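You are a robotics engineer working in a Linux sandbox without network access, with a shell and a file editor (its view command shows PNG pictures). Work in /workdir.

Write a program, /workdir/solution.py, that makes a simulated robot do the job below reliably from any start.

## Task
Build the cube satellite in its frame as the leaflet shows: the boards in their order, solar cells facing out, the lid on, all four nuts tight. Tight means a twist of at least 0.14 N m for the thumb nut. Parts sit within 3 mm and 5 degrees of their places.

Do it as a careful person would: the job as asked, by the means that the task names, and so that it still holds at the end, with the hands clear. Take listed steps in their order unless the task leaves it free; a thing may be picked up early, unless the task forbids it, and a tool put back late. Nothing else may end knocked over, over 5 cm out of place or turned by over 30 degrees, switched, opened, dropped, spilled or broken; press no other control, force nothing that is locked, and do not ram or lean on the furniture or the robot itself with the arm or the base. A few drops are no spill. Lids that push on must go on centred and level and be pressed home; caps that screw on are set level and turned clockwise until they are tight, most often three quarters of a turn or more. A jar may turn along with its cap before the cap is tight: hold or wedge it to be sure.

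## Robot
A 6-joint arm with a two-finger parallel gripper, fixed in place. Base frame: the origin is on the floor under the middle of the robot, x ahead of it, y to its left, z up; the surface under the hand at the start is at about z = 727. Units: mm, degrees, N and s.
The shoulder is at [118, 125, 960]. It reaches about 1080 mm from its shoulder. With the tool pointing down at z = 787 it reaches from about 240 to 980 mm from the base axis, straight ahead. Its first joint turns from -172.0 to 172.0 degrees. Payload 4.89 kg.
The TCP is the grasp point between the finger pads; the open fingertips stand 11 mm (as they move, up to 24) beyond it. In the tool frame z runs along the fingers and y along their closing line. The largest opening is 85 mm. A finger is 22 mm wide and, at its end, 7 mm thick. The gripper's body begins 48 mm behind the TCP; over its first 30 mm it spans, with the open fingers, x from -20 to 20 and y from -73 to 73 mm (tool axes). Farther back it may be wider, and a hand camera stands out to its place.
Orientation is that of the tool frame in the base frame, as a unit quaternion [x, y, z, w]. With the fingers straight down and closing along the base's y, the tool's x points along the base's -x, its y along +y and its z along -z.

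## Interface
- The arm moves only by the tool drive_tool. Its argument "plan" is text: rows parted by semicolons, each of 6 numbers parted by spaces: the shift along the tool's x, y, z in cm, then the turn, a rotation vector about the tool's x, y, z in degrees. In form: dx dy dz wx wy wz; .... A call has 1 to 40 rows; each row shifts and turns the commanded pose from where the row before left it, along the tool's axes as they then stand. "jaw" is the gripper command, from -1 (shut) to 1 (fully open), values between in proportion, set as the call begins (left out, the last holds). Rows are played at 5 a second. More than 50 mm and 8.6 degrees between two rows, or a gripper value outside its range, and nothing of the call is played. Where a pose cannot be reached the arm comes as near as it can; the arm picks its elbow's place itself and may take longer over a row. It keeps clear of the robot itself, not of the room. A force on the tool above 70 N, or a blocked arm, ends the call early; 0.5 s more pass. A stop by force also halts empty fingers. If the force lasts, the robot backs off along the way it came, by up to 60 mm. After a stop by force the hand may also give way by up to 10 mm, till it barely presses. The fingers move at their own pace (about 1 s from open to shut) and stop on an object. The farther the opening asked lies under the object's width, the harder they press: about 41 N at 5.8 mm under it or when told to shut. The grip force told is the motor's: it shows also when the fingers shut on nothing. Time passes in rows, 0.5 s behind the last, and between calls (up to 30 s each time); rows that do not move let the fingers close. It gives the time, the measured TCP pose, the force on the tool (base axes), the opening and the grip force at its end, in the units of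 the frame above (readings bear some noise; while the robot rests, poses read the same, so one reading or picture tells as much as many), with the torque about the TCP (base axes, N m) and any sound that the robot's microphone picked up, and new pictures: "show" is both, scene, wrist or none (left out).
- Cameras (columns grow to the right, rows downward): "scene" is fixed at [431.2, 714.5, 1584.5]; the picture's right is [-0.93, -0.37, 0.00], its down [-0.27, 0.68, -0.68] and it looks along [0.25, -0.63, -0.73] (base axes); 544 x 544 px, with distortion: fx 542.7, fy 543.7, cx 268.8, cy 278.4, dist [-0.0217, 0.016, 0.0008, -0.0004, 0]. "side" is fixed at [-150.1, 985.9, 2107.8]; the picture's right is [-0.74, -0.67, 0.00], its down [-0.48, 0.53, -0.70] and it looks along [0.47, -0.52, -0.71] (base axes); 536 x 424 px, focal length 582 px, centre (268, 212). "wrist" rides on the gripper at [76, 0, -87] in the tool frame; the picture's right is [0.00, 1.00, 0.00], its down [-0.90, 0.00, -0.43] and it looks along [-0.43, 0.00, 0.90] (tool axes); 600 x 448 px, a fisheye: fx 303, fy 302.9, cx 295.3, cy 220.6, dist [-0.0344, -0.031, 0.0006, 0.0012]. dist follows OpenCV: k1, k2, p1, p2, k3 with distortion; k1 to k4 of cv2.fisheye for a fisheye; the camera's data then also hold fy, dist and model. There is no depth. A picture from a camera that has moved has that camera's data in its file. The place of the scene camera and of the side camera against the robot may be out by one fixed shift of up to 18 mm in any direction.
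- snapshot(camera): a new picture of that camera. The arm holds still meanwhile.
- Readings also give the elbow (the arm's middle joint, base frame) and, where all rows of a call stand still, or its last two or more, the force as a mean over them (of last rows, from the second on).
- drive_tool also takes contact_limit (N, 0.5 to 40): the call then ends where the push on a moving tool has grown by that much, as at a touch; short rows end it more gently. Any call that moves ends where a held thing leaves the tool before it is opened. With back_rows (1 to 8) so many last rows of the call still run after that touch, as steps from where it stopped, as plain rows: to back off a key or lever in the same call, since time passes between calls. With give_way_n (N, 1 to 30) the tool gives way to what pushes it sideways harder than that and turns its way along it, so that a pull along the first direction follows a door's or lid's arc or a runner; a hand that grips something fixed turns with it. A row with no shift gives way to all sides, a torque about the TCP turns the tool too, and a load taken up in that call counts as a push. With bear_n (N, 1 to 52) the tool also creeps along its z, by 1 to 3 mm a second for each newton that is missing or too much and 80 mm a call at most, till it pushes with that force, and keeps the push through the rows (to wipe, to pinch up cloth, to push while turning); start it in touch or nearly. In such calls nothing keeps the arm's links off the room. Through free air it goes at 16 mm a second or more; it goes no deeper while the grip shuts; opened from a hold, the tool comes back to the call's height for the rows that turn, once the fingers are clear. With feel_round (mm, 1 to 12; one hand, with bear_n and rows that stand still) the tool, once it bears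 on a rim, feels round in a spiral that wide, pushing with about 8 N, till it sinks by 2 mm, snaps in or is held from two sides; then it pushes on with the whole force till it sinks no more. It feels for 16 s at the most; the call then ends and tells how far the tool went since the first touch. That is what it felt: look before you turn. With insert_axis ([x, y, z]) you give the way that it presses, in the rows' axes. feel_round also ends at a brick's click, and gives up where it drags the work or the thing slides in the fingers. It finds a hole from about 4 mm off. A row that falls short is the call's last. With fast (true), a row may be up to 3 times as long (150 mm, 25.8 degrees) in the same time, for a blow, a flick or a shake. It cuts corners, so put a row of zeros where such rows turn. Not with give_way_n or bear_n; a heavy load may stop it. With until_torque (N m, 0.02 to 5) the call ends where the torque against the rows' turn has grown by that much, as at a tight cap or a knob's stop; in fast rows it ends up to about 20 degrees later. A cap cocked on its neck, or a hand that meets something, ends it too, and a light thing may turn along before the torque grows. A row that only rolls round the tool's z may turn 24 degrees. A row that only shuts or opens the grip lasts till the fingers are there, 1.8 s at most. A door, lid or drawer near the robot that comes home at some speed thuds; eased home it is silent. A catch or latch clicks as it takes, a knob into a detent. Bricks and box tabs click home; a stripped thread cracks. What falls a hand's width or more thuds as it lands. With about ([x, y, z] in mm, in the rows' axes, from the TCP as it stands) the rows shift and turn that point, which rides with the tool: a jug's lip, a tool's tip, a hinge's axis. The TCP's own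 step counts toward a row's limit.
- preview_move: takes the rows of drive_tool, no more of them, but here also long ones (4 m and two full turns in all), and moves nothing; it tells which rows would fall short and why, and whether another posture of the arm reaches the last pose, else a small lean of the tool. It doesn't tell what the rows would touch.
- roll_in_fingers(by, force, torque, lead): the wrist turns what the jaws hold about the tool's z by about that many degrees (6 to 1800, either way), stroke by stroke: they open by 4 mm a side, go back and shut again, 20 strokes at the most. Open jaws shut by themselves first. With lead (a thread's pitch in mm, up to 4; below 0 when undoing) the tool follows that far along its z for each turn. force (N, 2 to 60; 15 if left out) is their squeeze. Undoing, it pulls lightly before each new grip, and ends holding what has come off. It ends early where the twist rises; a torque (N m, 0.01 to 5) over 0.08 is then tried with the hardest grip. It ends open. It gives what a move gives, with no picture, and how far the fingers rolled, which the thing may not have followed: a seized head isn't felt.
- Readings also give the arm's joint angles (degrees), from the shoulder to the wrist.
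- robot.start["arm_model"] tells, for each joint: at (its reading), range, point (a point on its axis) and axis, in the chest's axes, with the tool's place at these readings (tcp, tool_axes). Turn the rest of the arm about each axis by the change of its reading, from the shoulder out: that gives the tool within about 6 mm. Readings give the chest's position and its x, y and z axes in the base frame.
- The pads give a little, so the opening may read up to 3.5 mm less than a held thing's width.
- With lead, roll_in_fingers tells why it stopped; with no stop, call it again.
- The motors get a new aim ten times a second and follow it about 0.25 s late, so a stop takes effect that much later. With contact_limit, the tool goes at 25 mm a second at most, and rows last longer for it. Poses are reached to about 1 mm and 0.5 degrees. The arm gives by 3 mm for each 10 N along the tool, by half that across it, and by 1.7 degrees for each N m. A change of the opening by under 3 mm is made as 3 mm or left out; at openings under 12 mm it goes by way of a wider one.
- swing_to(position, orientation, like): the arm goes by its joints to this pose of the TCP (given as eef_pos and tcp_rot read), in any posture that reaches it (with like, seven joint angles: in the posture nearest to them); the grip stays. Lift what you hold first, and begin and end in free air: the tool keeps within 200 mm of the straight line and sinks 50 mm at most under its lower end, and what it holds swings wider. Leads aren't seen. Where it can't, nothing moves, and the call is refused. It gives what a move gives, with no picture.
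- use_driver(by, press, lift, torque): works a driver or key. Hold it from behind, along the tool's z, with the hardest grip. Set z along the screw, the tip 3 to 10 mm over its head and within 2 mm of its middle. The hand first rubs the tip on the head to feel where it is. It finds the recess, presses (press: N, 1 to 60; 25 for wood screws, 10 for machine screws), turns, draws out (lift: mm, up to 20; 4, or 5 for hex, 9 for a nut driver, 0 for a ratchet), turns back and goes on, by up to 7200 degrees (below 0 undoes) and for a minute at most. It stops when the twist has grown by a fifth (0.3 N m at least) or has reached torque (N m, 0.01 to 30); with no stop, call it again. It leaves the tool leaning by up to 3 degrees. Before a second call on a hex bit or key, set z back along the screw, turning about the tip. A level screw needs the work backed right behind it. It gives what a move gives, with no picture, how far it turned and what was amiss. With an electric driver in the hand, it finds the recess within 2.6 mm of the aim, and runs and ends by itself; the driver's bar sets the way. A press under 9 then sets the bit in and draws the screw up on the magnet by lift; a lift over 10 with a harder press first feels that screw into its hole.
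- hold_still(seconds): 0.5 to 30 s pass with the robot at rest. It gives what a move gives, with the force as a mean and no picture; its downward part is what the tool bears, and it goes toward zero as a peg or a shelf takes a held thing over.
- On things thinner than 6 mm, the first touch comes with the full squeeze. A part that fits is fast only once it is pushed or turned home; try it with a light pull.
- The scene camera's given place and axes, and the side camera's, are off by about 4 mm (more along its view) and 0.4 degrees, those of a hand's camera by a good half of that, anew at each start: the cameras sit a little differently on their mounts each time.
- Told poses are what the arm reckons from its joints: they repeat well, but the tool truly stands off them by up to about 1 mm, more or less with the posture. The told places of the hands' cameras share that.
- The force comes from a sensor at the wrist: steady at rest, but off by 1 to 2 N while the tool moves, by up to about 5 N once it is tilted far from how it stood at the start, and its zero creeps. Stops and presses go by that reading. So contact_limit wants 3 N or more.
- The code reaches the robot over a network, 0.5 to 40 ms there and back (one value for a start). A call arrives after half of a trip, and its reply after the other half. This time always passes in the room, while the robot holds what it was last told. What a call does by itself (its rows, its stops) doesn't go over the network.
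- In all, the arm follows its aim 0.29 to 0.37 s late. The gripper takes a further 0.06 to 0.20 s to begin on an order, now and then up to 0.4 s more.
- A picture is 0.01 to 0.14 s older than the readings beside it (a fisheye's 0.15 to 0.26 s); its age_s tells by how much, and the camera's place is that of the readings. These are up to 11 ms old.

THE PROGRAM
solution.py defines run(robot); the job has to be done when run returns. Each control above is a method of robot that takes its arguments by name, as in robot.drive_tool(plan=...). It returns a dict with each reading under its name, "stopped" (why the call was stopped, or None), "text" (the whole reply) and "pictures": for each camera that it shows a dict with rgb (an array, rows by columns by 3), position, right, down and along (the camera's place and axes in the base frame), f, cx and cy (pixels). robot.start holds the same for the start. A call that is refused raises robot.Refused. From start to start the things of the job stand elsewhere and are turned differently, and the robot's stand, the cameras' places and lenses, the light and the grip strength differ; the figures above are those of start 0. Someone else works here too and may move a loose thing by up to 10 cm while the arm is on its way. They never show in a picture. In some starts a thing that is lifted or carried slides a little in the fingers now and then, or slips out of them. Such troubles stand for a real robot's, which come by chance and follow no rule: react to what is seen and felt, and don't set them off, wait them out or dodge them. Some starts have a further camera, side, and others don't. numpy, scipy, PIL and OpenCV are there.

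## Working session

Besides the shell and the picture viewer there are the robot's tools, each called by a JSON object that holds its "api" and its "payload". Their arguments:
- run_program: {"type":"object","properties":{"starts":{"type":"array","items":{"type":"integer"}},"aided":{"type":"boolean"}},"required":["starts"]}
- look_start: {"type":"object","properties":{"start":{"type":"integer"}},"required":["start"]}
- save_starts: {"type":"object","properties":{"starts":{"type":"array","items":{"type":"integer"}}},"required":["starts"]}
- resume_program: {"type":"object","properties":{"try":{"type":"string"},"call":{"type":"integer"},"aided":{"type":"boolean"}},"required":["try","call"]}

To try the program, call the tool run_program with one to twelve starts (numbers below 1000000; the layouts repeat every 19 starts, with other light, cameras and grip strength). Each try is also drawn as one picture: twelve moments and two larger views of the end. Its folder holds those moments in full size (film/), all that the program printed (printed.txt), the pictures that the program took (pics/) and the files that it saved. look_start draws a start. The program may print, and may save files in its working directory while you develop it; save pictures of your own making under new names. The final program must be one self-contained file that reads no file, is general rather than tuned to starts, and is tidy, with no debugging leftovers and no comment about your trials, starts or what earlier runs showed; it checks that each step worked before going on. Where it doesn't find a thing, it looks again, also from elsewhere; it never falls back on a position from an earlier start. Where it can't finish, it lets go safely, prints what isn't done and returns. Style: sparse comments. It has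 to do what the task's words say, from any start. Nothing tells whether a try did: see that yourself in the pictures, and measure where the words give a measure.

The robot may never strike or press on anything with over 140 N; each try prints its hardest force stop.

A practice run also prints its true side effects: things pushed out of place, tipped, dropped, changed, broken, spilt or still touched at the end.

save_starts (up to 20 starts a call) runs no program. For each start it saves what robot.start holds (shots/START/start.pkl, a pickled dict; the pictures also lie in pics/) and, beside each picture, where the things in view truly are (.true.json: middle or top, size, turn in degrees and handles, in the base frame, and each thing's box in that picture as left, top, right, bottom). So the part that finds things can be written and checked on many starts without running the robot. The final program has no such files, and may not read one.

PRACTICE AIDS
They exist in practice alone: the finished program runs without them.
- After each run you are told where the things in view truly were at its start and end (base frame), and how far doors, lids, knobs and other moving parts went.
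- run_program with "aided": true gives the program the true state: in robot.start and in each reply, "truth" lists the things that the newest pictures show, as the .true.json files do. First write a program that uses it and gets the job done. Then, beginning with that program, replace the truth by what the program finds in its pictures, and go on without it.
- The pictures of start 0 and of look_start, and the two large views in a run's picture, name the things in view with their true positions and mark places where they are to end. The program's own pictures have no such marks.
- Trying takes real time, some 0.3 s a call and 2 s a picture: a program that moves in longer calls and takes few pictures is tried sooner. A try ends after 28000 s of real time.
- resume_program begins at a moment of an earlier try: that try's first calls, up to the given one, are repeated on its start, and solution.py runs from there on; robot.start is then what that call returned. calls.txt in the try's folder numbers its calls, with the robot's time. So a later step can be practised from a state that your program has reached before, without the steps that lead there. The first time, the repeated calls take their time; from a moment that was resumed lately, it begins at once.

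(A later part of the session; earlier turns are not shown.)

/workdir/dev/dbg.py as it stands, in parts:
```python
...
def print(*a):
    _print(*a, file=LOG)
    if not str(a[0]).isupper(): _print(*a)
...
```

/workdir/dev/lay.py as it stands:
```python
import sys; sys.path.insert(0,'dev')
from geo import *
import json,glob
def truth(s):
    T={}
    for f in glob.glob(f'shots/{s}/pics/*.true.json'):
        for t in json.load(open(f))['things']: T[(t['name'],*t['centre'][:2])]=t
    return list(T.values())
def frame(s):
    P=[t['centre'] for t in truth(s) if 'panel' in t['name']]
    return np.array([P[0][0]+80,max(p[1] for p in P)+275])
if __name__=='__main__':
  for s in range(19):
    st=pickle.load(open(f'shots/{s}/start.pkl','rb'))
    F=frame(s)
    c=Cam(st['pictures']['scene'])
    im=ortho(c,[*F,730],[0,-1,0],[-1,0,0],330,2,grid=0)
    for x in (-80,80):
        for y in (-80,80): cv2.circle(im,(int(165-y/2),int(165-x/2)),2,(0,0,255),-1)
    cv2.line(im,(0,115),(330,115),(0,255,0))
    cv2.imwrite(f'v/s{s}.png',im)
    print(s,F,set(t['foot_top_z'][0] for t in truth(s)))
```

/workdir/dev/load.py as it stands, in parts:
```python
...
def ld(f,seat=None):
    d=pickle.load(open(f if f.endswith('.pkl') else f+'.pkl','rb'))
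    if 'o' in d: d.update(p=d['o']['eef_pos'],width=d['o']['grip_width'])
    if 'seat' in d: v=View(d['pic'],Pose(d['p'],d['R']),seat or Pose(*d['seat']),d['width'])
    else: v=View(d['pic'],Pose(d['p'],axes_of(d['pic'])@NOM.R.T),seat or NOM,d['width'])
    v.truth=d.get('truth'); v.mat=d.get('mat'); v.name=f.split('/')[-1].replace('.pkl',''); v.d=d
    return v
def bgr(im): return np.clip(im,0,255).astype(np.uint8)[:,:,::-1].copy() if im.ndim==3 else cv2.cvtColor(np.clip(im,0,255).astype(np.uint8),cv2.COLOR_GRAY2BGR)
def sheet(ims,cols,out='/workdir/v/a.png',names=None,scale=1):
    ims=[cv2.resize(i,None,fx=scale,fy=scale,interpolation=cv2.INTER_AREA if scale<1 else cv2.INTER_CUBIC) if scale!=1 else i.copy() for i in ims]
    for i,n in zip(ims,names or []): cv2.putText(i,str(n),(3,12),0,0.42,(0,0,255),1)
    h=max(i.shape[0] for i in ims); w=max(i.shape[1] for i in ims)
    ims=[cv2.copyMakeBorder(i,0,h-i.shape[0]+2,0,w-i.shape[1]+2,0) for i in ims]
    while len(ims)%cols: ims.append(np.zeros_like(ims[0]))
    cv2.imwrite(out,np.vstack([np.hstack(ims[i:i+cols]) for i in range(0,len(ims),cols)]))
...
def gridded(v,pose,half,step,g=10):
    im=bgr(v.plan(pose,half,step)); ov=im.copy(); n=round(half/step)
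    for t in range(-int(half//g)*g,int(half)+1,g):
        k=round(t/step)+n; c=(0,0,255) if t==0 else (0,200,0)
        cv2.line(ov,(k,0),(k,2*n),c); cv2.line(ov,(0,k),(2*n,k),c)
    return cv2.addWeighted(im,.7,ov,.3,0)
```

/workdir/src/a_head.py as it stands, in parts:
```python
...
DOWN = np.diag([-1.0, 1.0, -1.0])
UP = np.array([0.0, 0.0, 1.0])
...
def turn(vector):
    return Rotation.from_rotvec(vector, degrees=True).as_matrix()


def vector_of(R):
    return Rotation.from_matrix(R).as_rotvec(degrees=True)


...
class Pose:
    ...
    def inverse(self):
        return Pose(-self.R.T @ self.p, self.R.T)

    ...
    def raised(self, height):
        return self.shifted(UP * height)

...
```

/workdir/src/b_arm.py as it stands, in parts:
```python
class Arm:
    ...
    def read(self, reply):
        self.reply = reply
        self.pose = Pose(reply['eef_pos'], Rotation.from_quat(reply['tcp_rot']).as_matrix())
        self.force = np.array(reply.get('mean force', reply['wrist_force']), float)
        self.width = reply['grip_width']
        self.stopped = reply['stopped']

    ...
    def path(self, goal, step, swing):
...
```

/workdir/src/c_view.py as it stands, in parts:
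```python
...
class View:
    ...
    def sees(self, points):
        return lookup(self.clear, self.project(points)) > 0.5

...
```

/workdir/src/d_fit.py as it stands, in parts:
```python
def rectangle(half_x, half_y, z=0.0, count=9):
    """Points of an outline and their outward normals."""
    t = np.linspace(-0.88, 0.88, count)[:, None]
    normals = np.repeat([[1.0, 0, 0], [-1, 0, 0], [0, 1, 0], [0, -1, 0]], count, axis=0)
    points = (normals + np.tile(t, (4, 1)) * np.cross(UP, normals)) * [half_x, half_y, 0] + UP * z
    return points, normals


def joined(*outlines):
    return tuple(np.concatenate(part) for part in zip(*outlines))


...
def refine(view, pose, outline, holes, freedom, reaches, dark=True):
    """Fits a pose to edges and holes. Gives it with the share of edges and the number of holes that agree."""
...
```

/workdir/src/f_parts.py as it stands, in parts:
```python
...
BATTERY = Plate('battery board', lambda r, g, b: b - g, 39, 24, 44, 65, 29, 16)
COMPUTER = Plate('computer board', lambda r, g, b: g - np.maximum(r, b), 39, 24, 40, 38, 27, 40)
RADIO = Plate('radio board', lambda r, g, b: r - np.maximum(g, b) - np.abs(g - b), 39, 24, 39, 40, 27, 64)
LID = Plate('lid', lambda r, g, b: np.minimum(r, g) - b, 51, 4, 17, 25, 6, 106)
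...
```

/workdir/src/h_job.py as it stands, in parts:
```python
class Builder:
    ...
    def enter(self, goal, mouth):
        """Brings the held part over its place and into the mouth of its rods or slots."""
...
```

```bash
cd /workdir && tac runs/018_start4/log.txt | head -26 | tac | cut -c1-270; python3 -c "
import sys; sys.path.insert(0,'dev')
from load import *
fs=sorted(glob.glob('runs/018_start2/05[6-9]*.pkl'))+sorted(glob.glob('runs/018_start2/06*.pkl'))
for f in fs:
    v=ld(f); print(v.name,v.tool.p.round(),[(t['centre'],t['yaw'],t['tilt'],t['size']) for t in v.truth if 'nut' in t['name'] and t['centre'][2]<800])
"
```

```text
313.9 set_panel>find_panel>look_from>travel>drive p [ 734.5 -326.5  861.2] a [  0.    0.2 -90.5] F [0.4 0.7 0. ] M [-0.12, 0.06, -0.01] w 85.1 g 0.0 
315.0 set_panel>find_panel>look_from>look>look>drive p [ 734.4 -326.5  861.3] a [  0.    0.2 -90.5] F [0.2 0.6 0.1] M [-0.08, 0.03, -0.01] w 85.1 g 0.1 
   PIC 039_find_panel
315.9 set_panel>travel>rise>drive p [ 734.6 -326.9  891.6] a [  0.    0.2 -90.5] F [ 0.6 -0.3 -0.3] M [0.04, 0.11, -0.02] w 85.1 g 0.1 
319.1 set_panel>travel>drive p [ 735.2 -350.9  891.4] a [   0.1    0.1 -180.3] F [ 0.4  0.4 -0.3] M [-0.07, 0.07, 0.01] w 24.0 g 0.1 
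319.9 set_panel>travel>drive p [ 734.9 -350.   853.9] a [   0.1    0.1 -180.3] F [ 0.4  0.3 -0.6] M [-0.05, 0.07, 0.02] w 24.0 g 0.0 
321.0 set_panel>close_on>settle>drive p [ 735.4 -350.1  844.4] a [   0.     0.1 -180.3] F [0.8 0.1 0.3] M [-0.02, 0.11, 0.0] w 24.0 g 0.1 
323.4 set_panel>close_on>lower>drive p [ 735.3 -350.8  809.1] a [   0.3   -0.3 -180.8] F [0.4 0.  0.3] M [0.0, 0.06, 0.0] w 24.0 g 0.0 
324.8 set_panel>close_on>grip>drive p [ 735.9 -348.8  809.2] a [   0.2   -0.3 -180.5] F [0.4 2.2 0.7] M [0.22, -0.16, 0.11] w 3.3 g 38.9 
326.6 set_panel>enter>carry>travel>rise>drive p [ 735.5 -350.4  944.3] a [  -0.2   -0.1 -180.7] F [ 0.  0. -1.] M [0.0, 0.01, -0.01] w 2.9 g 39.5 
334.7 set_panel>enter>carry>travel>drive p [814.6 -28.1 943.3] a [-0.1  0.1  0. ] F [ 0.1 -0.1 -0.4] M [0.02, 0.02, 0.0] w 2.9 g 39.5 
335.7 set_panel>enter>look>look>drive p [814.5 -28.5 943.4] a [-0.1  0.1 -0.1] F [ 0.2 -0.2 -0.5] M [0.06, 0.01, 0.01] w 2.9 g 39.3 
   PIC 040_enter
   HELD solar panel true-believed (tool axes) [ 0.2 -2.1 -1.1] yaw 0.0 179.8 tilt 0
336.9 set_panel>enter>settle>drive p [814.6 -28.5 920.1] a [-0.1  0.1 -0.1] F [ 0.7 -0.1 -0.2] M [0.02, 0.11, 0.02] w 2.9 g 39.1 
338.4 set_panel>enter>lower>drive p [814.3 -28.6 910.3] a [-0.1  0.1 -0.1] F [1.1 0.  0.7] M [0.02, 0.13, 0.01] w 2.9 g 40.2 stopped in row 4: the force on the tool changed by as much as was asked; the commanded pos
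352.7 set_panel>enter>drive p [814.4 -29.6 833.2] a [ 0.1 -0.3  4.1] F [-0.1 -0.9  4.2] M [-0.02, 0.09, -0.01] w 2.9 g 39.4 stopped in row 2: it sank and bears again, or is held from two sides; the commanded pose i
354.5 set_panel>slide_down>lower>drive p [813.7 -29.6 852.8] a [-0.3 -0.1  4.2] F [-0.2  0.3 -0.7] M [-0.05, 0.0, -0.01] w 2.9 g 39.4 
355.8 set_panel>release>grip>drive p [813.9 -29.6 853.7] a [-0.3 -0.1  4.2] F [ 0.1  0.3 -0.3] M [0.01, 0.02, -0.01] w 12.1 g 0.0 
357.1 set_panel>press_home>drive p [815.7 -26.  871.9] a [0.1 0.  4.2] F [ 0.   0.4 -0.8] M [-0.06, 0.01, -0.01] w 12.1 g 0.0 
358.4 set_panel>press_home>grip>drive p [815.7 -26.  871.9] a [0.1 0.  4.2] F [ 0.   0.2 -0.8] M [-0.04, 0.03, -0.01] w 0.0 g 35.8 
360.2 set_panel>press_home>lower>drive p [815.8 -26.  850.7] a [0.1 0.1 4.2] F [0.7 0.1 0.3] M [0.0, 0.11, 0.02] w 0.0 g 36.5 
361.8 set_panel>press_home>drive p [815.9 -26.3 834.4] a [0.1 0.1 4.2] F [0.4 0.1 0. ] M [-0.05, 0.05, 0.01] w 0.0 g 36.2 
GAP solar panel -20.99
362.8 set_panel>press_home>rise>drive p [815.4 -26.2 891.6] a [ 0.  -0.   4.2] F [-0.2  0.1 -0.3] M [-0.02, -0.01, -0.01] w 0.0 g 36.4 
Stopped: the solar panel isn't home: its top is off by -21.0 mm. Not done: right panel, front panel, lid, nut 1, nut 2, nut 3, nut 4.
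056_find [ 569. -135.  892.] [([747.0, 193.0, 738.0], 135.0, 0, [19.0, 19.0, 22.0]), ([570.0, -135.0, 738.0], 166.0, 0, [19.0, 19.0, 22.0])]
057_pick [ 569. -135.  812.] [([747.0, 193.0, 738.0], 135.0, 0, [19.0, 19.0, 22.0]), ([570.0, -135.0, 738.0], 166.0, 0, [19.0, 19.0, 22.0])]
058_find [ 569. -135.  892.] [([747.0, 193.0, 738.0], 135.0, 0, [19.0, 19.0, 22.0]), ([591.0, -73.0, 737.0], 163.0, 90, [19.0, 19.0, 22.0])]
059_find [587. -70. 892.] [([747.0, 193.0, 738.0], 135.0, 0, [19.0, 19.0, 22.0]), ([591.0, -73.0, 737.0], 163.0, 90, [19.0, 19.0, 22.0])]
060_find [745. 192. 892.] [([747.0, 193.0, 738.0], 135.0, 0, [19.0, 19.0, 22.0]), ([591.0, -73.0, 737.0], 163.0, 90, [19.0, 19.0, 22.0])]
061_pick [746. 193. 811.] [([747.0, 193.0, 738.0], 135.0, 0, [19.0, 19.0, 22.0]), ([591.0, -73.0, 737.0], 163.0, 90, [19.0, 19.0, 22.0])]
062_enter [844. -60. 901.] [([591.0, -73.0, 737.0], 163.0, 90, [19.0, 19.0, 22.0])]
063_find [ 949. -176.  891.] [([591.0, -73.0, 737.0], 163.0, 90, [19.0, 19.0, 22.0])]
064_survey [ 626. -300. 1027.] [([591.0, -73.0, 737.0], 163.0, 90, [19.0, 19.0, 22.0])]
065_survey [ 795. -299. 1026.] [([591.0, -73.0, 737.0], 163.0, 90, [19.0, 19.0, 22.0])]
066_survey [ 795.  -30. 1026.] [([591.0, -73.0, 737.0], 163.0, 90, [19.0, 19.0, 22.0])]
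067_survey [ 794.  260. 1026.] [([591.0, -73.0, 737.0], 163.0, 90, [19.0, 19.0, 22.0])]
068_survey [ 625.  260. 1027.] [([591.0, -73.0, 737.0], 163.0, 90, [19.0, 19.0, 22.0])]
069_survey [ 624.  -29. 1026.] [([591.0, -73.0, 737.0], 163.0, 90, [19.0, 19.0, 22.0])]
```

View /workdir/runs/018_start3/film.png

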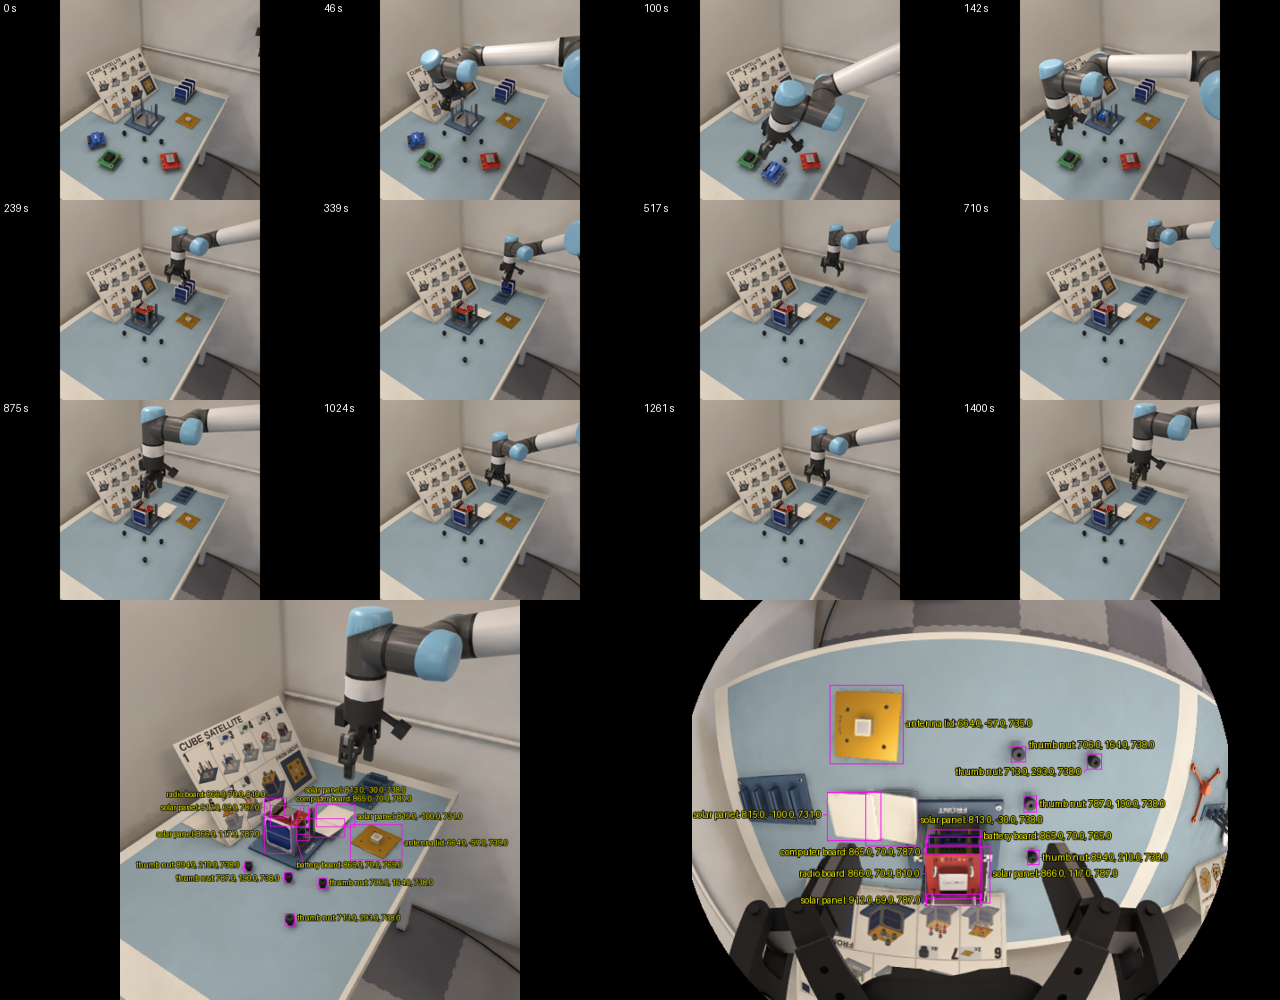

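```bash
cd /workdir && python3 -c "
import sys; sys.path.insert(0,'dev')
from load import *
fs=sorted(glob.glob('runs/018_start3/*enter.pkl'))+sorted(glob.glob('runs/018_start2/*enter.pkl'))[5:9]+sorted(glob.glob('runs/018_start4/*enter.pkl'))[3:6]
V=[ld(f) for f in fs]
sheet([bgr(v.rgb)[60:400,140:450] for v in V],4,names=[f[9:] for f in fs])
"
```

```text
(no output)
```

View /workdir/v/a.png

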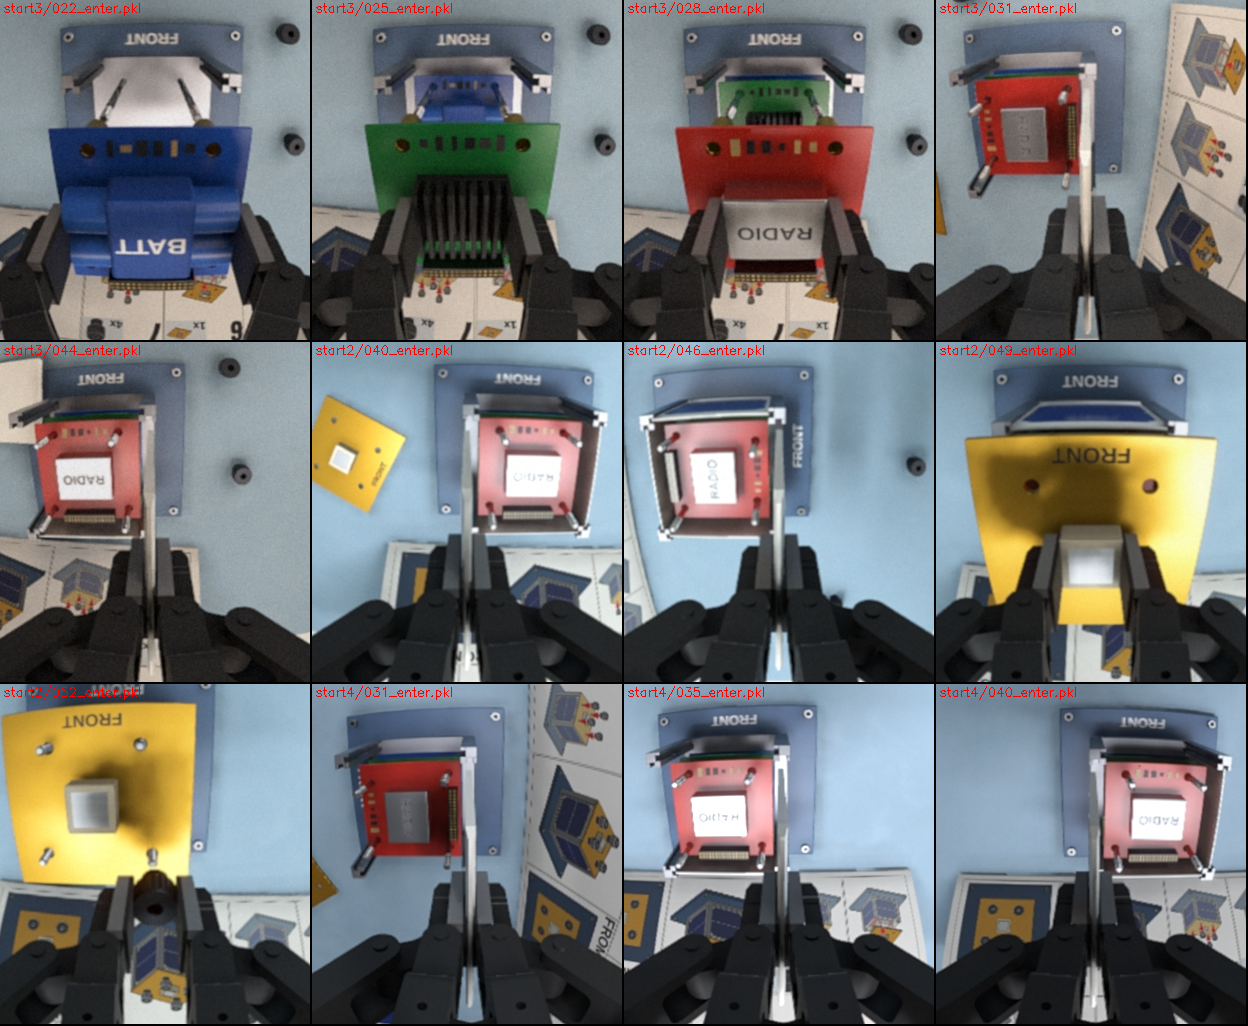

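```bash
cd /workdir && cat > dev/t6.py <<'EOF'
import sys; sys.path.insert(0,'/workdir/dev')
from load import *
import time
K={k.name:k for k in (BATTERY,COMPUTER,RADIO,LID)}
def in_hand(self, view, expected):
    pose = view.tool @ expected
    points, normals = self.square = rectangle(self.half, self.half, self.top, 22)
    front = (points[:, 0] < (-18 if self is BATTERY else 12))
    outline = points[front], normals[front]
    fits = []
    for sag in (0, 3, 6, 10):
        fit, share, holes = refine(view, pose.raised(-sag), outline, self.holes[[1, 3]], np.array([6, 1, 8, 1, 8, 1]), (3, 2, 1.2), self is not LID)
        fits.append((share + 0.2 * holes, fit))
    in_hand.info=[round(f[0],2) for f in fits]
    score, fit = max(fits, key=lambda t: t[0])
    return view.tool.inverse() @ fit if score > 0.8 else None
for f in sorted(glob.glob(sys.argv[1] if len(sys.argv)>1 else 'runs/01[48]*/*enter.pkl')):
    v=ld(f)
    if v.d['kind'] not in K: continue
    k=K[v.d['kind']]; H=Pose(*v.d['held']); t=time.time()
    h=in_hand(k,v,H); d=H.inverse()@h if h else Pose()
    T=[t for t in v.truth if k.name in t['name']][0]
    print(f[5:],k.name[:4],in_hand.info,d.p,vector_of(d.R),'truth-fit',(T['centre']-(v.tool@(h or H))(UP*k.height/2)).round(1),T['tilt'],round(time.time()-t,1))
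EOF
python3 dev/t6.py
```

```text
014_start1/027_enter.pkl batt [np.float64(1.0), np.float64(1.0), np.float64(1.0), np.float64(0.84)] [-0.05 -0.23  0.19] [-0.72 -0.51 -0.52] truth-fit [ 0.5 -0.6 -0.5] 0 0.2
014_start1/030_enter.pkl comp [np.float64(1.0), np.float64(1.0), np.float64(1.0), np.float64(1.0)] [-1.13  0.43 -2.37] [-0.44  2.09 -0.1 ] truth-fit [ 0.7 -0.4 -0.2] 2 0.1
014_start1/033_enter.pkl radi [np.float64(1.2), np.float64(1.2), np.float64(1.2), np.float64(0.59)] [0.42 0.29 0.25] [-1.17 -0.72 -0.29] truth-fit [-0.4 -0.4 -0.5] 0 0.2
014_start1/054_enter.pkl lid [np.float64(1.32), np.float64(1.32), np.float64(1.12), np.float64(0.68)] [-0.22  0.53  0.06] [-0.04  0.3  -0.23] truth-fit [-0.1 -0.3 -0.5] 0 0.2
018_start2/020_enter.pkl batt [np.float64(1.4), np.float64(1.4), np.float64(1.4), np.float64(0.31)] [-0.46 -0.2  -0.68] [-0.64  0.92 -0.26] truth-fit [-0.1 -0.8  1.3] 0 0.1
018_start2/023_enter.pkl comp [np.float64(1.35), np.float64(1.35), np.float64(1.35), np.float64(1.35)] [ 0.36 -0.48  0.37] [ 0.79 -1.24  0.11] truth-fit [-0.6 -0.2  0.3] 0 0.1
018_start2/028_enter.pkl radi [np.float64(1.33), np.float64(1.33), np.float64(1.33), np.float64(1.35)] [0.29 0.1  0.18] [-0.64 -1.02 -0.16] truth-fit [-0.3 -0.1 -0.1] 0 0.2
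018_start2/049_enter.pkl lid [np.float64(1.38), np.float64(1.38), np.float64(1.38), np.float64(0.32)] [ 0.01 -0.05 -0.03] [ 0.48 -0.01 -0.3 ] truth-fit [0.3 0.4 0.2] 0 0.2
018_start3/022_enter.pkl batt [np.float64(1.4), np.float64(1.4), np.float64(1.4), np.float64(0.47)] [0.33 0.53 0.95] [-1.07 -1.65 -0.23] truth-fit [-0.1 -0.9  0.1] 0 0.2
018_start3/025_enter.pkl comp [np.float64(1.2), np.float64(1.2), np.float64(1.2), np.float64(1.02)] [-1.74  0.95 -2.98] [-0.63  2.57 -0.13] truth-fit [ 0.4 -0.3  0.6] 3 0.2
018_start3/028_enter.pkl radi [np.float64(1.2), np.float64(1.2), np.float64(1.2), np.float64(1.2)] [-0.96  0.61 -1.89] [-0.07  1.74 -0.21] truth-fit [ 0.4 -1.1  0.5] 3 0.1
018_start4/020_enter.pkl batt [np.float64(1.2), np.float64(1.2), np.float64(1.2), np.float64(1.0)] [0.1  0.59 0.02] [-0.57 -0.63 -0.33] truth-fit [-0.1 -1.   0.6] 0 0.1
018_start4/025_enter.pkl comp [np.float64(0.93), np.float64(0.93), np.float64(0.93), np.float64(0.93)] [-0.47  0.46  0.13] [ 0.3  -0.21  0.11] truth-fit [ 0.1 -0.8  1.2] 0 0.1
018_start4/028_enter.pkl radi [np.float64(0.98), np.float64(0.98), np.float64(0.98), np.float64(0.95)] [0.   0.39 0.06] [ 0.21 -0.3   0.33] truth-fit [-0.  -1.   0.9] 0 0.2
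```

```bash
cd /workdir && python3 - <<'EOF'
s=open('dev/t6.py').read()
s=s.replace("np.array([6, 1, 8, 1, 8, 1])","np.array([6, .2, 8, .03, 8, .2])").replace("H=Pose(*v.d['held']);","H=Pose(*v.d['held']); H=Pose(H.p*[1,0,1],DOWN@turn([0,0,0]));").replace("[round(f[0],2) for f in fits]","np.array([f[0] for f in fits])")
open('dev/t6.py','w').write(s)
EOF
python3 dev/t6.py; cat > dev/v3.py <<'EOF'
import sys; sys.path.insert(0,'/workdir/dev')
from load import *
ims=[]
for f in ('018_start3/022','018_start2/023','018_start4/028','018_start2/020'):
    v=ld(f'runs/{f}_enter.pkl'); H=Pose(*v.d['held']); H=v.tool@Pose(H.p*[1,0,1],DOWN)
    ims.append(gridded(v,H.raised(24),46,0.15,39))
sheet(ims,2)
EOF
python3 dev/v3.py
```

```text
014_start1/027_enter.pkl batt [1.   1.   1.   0.84] [-0.08  0.2   0.2 ] [-0.   -0.57 -0.2 ] truth-fit [ 0.5 -0.6 -0.5] 0 0.2
014_start1/030_enter.pkl comp [1.2 1.2 1.2 1.2] [-1.21  0.22 -2.39] [-0.    2.18 -0.03] truth-fit [ 0.7 -0.4 -0.2] 2 0.2
014_start1/033_enter.pkl radi [1.4  1.4  1.4  0.59] [0.51 0.19 0.29] [-0.   -0.8  -0.03] truth-fit [-0.4 -0.3 -0.5] 0 0.2
014_start1/054_enter.pkl lid [1.12 1.32 1.12 0.64] [-0.21  0.06  0.06] [-0.    0.25 -0.18] truth-fit [-0.1 -0.3 -0.5] 0 0.2
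018_start2/020_enter.pkl batt [1.4  1.4  1.4  0.34] [-0.58  0.15 -0.74] [-0.    1.15 -0.07] truth-fit [-0.1 -0.8  1.4] 0 0.1
018_start2/023_enter.pkl comp [1.35 1.35 1.35 1.35] [0.5  0.07 0.43] [-0.   -1.57  0.03] truth-fit [-0.6 -0.2  0.2] 0 0.2
018_start2/028_enter.pkl radi [1.3 1.3 1.3 1.3] [0.28 0.13 0.18] [-0.   -1.08  0.11] truth-fit [-0.3 -0.  -0.1] 0 0.2
018_start2/049_enter.pkl lid [1.4  1.4  1.4  0.23] [ 0.03 -0.1  -0.  ] [ 0.    0.04 -0.33] truth-fit [0.3 0.2 0.1] 0 0.2
018_start3/022_enter.pkl batt [1.4  1.4  1.4  1.04] [0.68 0.56 1.34] [-0.   -2.52 -0.  ] truth-fit [-0.2 -0.9 -0.3] 0 0.2
018_start3/025_enter.pkl comp [1.2 1.2 1.2 1.2] [-1.86  0.5  -3.01] [-0.    2.54 -0.07] truth-fit [ 0.5 -0.3  0.6] 3 0.2
018_start3/028_enter.pkl radi [1.2 1.2 1.2 1.2] [-1.04  0.43 -1.93] [-0.    1.71 -0.06] truth-fit [ 0.5 -1.   0.5] 3 0.1
018_start4/020_enter.pkl batt [1.2  1.2  1.2  0.84] [-0.01  0.19 -0.04] [-0.   -0.52  0.  ] truth-fit [-0.1 -1.   0.7] 0 0.1
018_start4/025_enter.pkl comp [0.93 0.93 0.93 0.69] [-0.41  0.27  0.18] [-0.   -0.16  0.05] truth-fit [ 0.1 -0.8  1.2] 0 0.1
018_start4/028_enter.pkl radi [0.98 0.98 0.98 0.98] [-0.02  0.25  0.05] [-0.   -0.25 -0.02] truth-fit [ 0.  -1.   0.9] 0 0.1
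```

View /workdir/v/a.png

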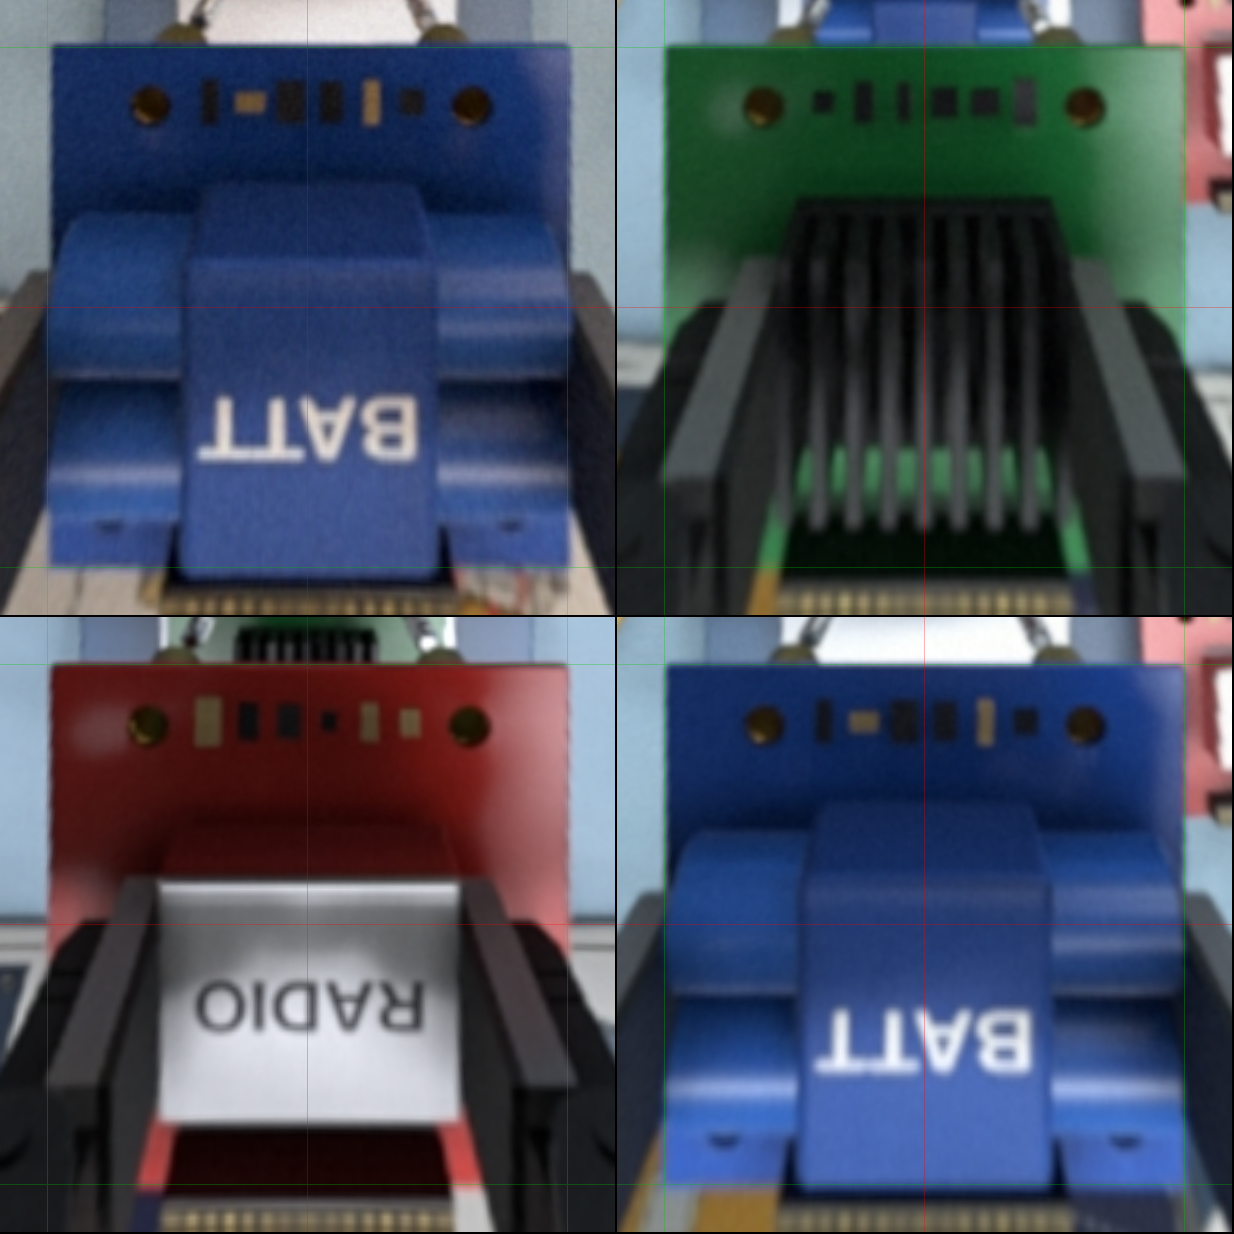

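```bash
cd /workdir && python3 - <<'EOF'
s=open('dev/t6.py').read()
s=s.replace("    outline = points[front], normals[front]\n","""    back = {BATTERY: [[39, y * s, 24] for y in (26, 28, 30, 32) for s in (-1, 1)], LID: [[51, y, 4] for y in range(-10, 11, 3)]}.get(self, [[29.4, y, 36] for y in range(-14, 15, 4)])
    outline = joined((points[front], normals[front]), (np.array(back, float), np.tile([1., 0, 0], (len(back), 1))))
    in_hand.seen=view.sees(pose(back)).sum()
""").replace("k.name[:4],","k.name[:4],in_hand.seen,")
open('dev/t6.py','w').write(s)
EOF
python3 dev/t6.py
```

```text
014_start1/027_enter.pkl batt 8 [1.   0.9  1.   0.88] [-0.17  0.22  0.1 ] [-0.   -0.37 -0.16] truth-fit [ 0.6 -0.6 -0.4] 0 0.2
014_start1/030_enter.pkl comp 8 [1.08 1.   1.   0.85] [2.07 0.29 0.41] [-0.   -4.45 -0.02] truth-fit [-0.2 -0.5 -3. ] 2 0.2
014_start1/033_enter.pkl radi 8 [1.4  1.4  1.4  0.65] [0.19 0.19 0.06] [-0.   -0.18 -0.02] truth-fit [-0.3 -0.3 -0.3] 0 0.2
014_start1/054_enter.pkl lid 7 [1.13 1.13 1.13 0.56] [-0.16  0.06  0.14] [-0.    0.05 -0.17] truth-fit [-0.1 -0.3 -0.6] 0 0.2
018_start2/020_enter.pkl batt 8 [1.4  1.35 1.2  0.47] [0.26 0.15 0.12] [-0.   -0.59 -0.09] truth-fit [-0.3 -0.8  0.5] 0 0.1
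018_start2/023_enter.pkl comp 8 [1.36 1.36 0.83 0.98] [-0.56  0.08 -0.33] [-0.    0.46  0.05] truth-fit [-0.3 -0.2  1. ] 0 0.2
018_start2/028_enter.pkl radi 8 [1.32 1.32 1.32 0.75] [ 0.03  0.13 -0.01] [-0.   -0.6   0.11] truth-fit [-0.2 -0.   0. ] 0 0.2
018_start2/049_enter.pkl lid 7 [1.4  1.4  1.4  0.23] [ 0.08 -0.1   0.09] [ 0.   -0.2  -0.33] truth-fit [0.3 0.2 0. ] 0 0.2
018_start3/022_enter.pkl batt 8 [1.4  1.3  1.2  0.85] [-0.31  0.56  0.25] [-0.   -0.37  0.03] truth-fit [-0.  -0.9  0.8] 0 0.1
018_start3/025_enter.pkl comp 8 [1.28 1.2  1.2  0.87] [ 1.76  0.6  -0.18] [-0.   -4.69 -0.13] truth-fit [-0.6 -0.4 -2.2] 3 0.2
018_start3/028_enter.pkl radi 8 [1.3  1.2  1.2  0.83] [2.38 0.5  0.97] [-0.   -5.27 -0.15] truth-fit [-0.6 -1.1 -2.3] 3 0.2
018_start4/020_enter.pkl batt 8 [1.2  0.95 1.   0.88] [-0.08  0.2  -0.11] [-0.   -0.38  0.03] truth-fit [-0.1 -1.   0.8] 0 0.2
018_start4/025_enter.pkl comp 8 [0.94 0.94 0.79 0.76] [-0.85  0.27 -0.12] [-0.    0.67  0.06] truth-fit [ 0.2 -0.8  1.5] 0 0.2
018_start4/028_enter.pkl radi 8 [0.98 0.98 0.98 0.77] [-0.28  0.26 -0.13] [-0.    0.25 -0.02] truth-fit [ 0.1 -1.   1.1] 0 0.2
```

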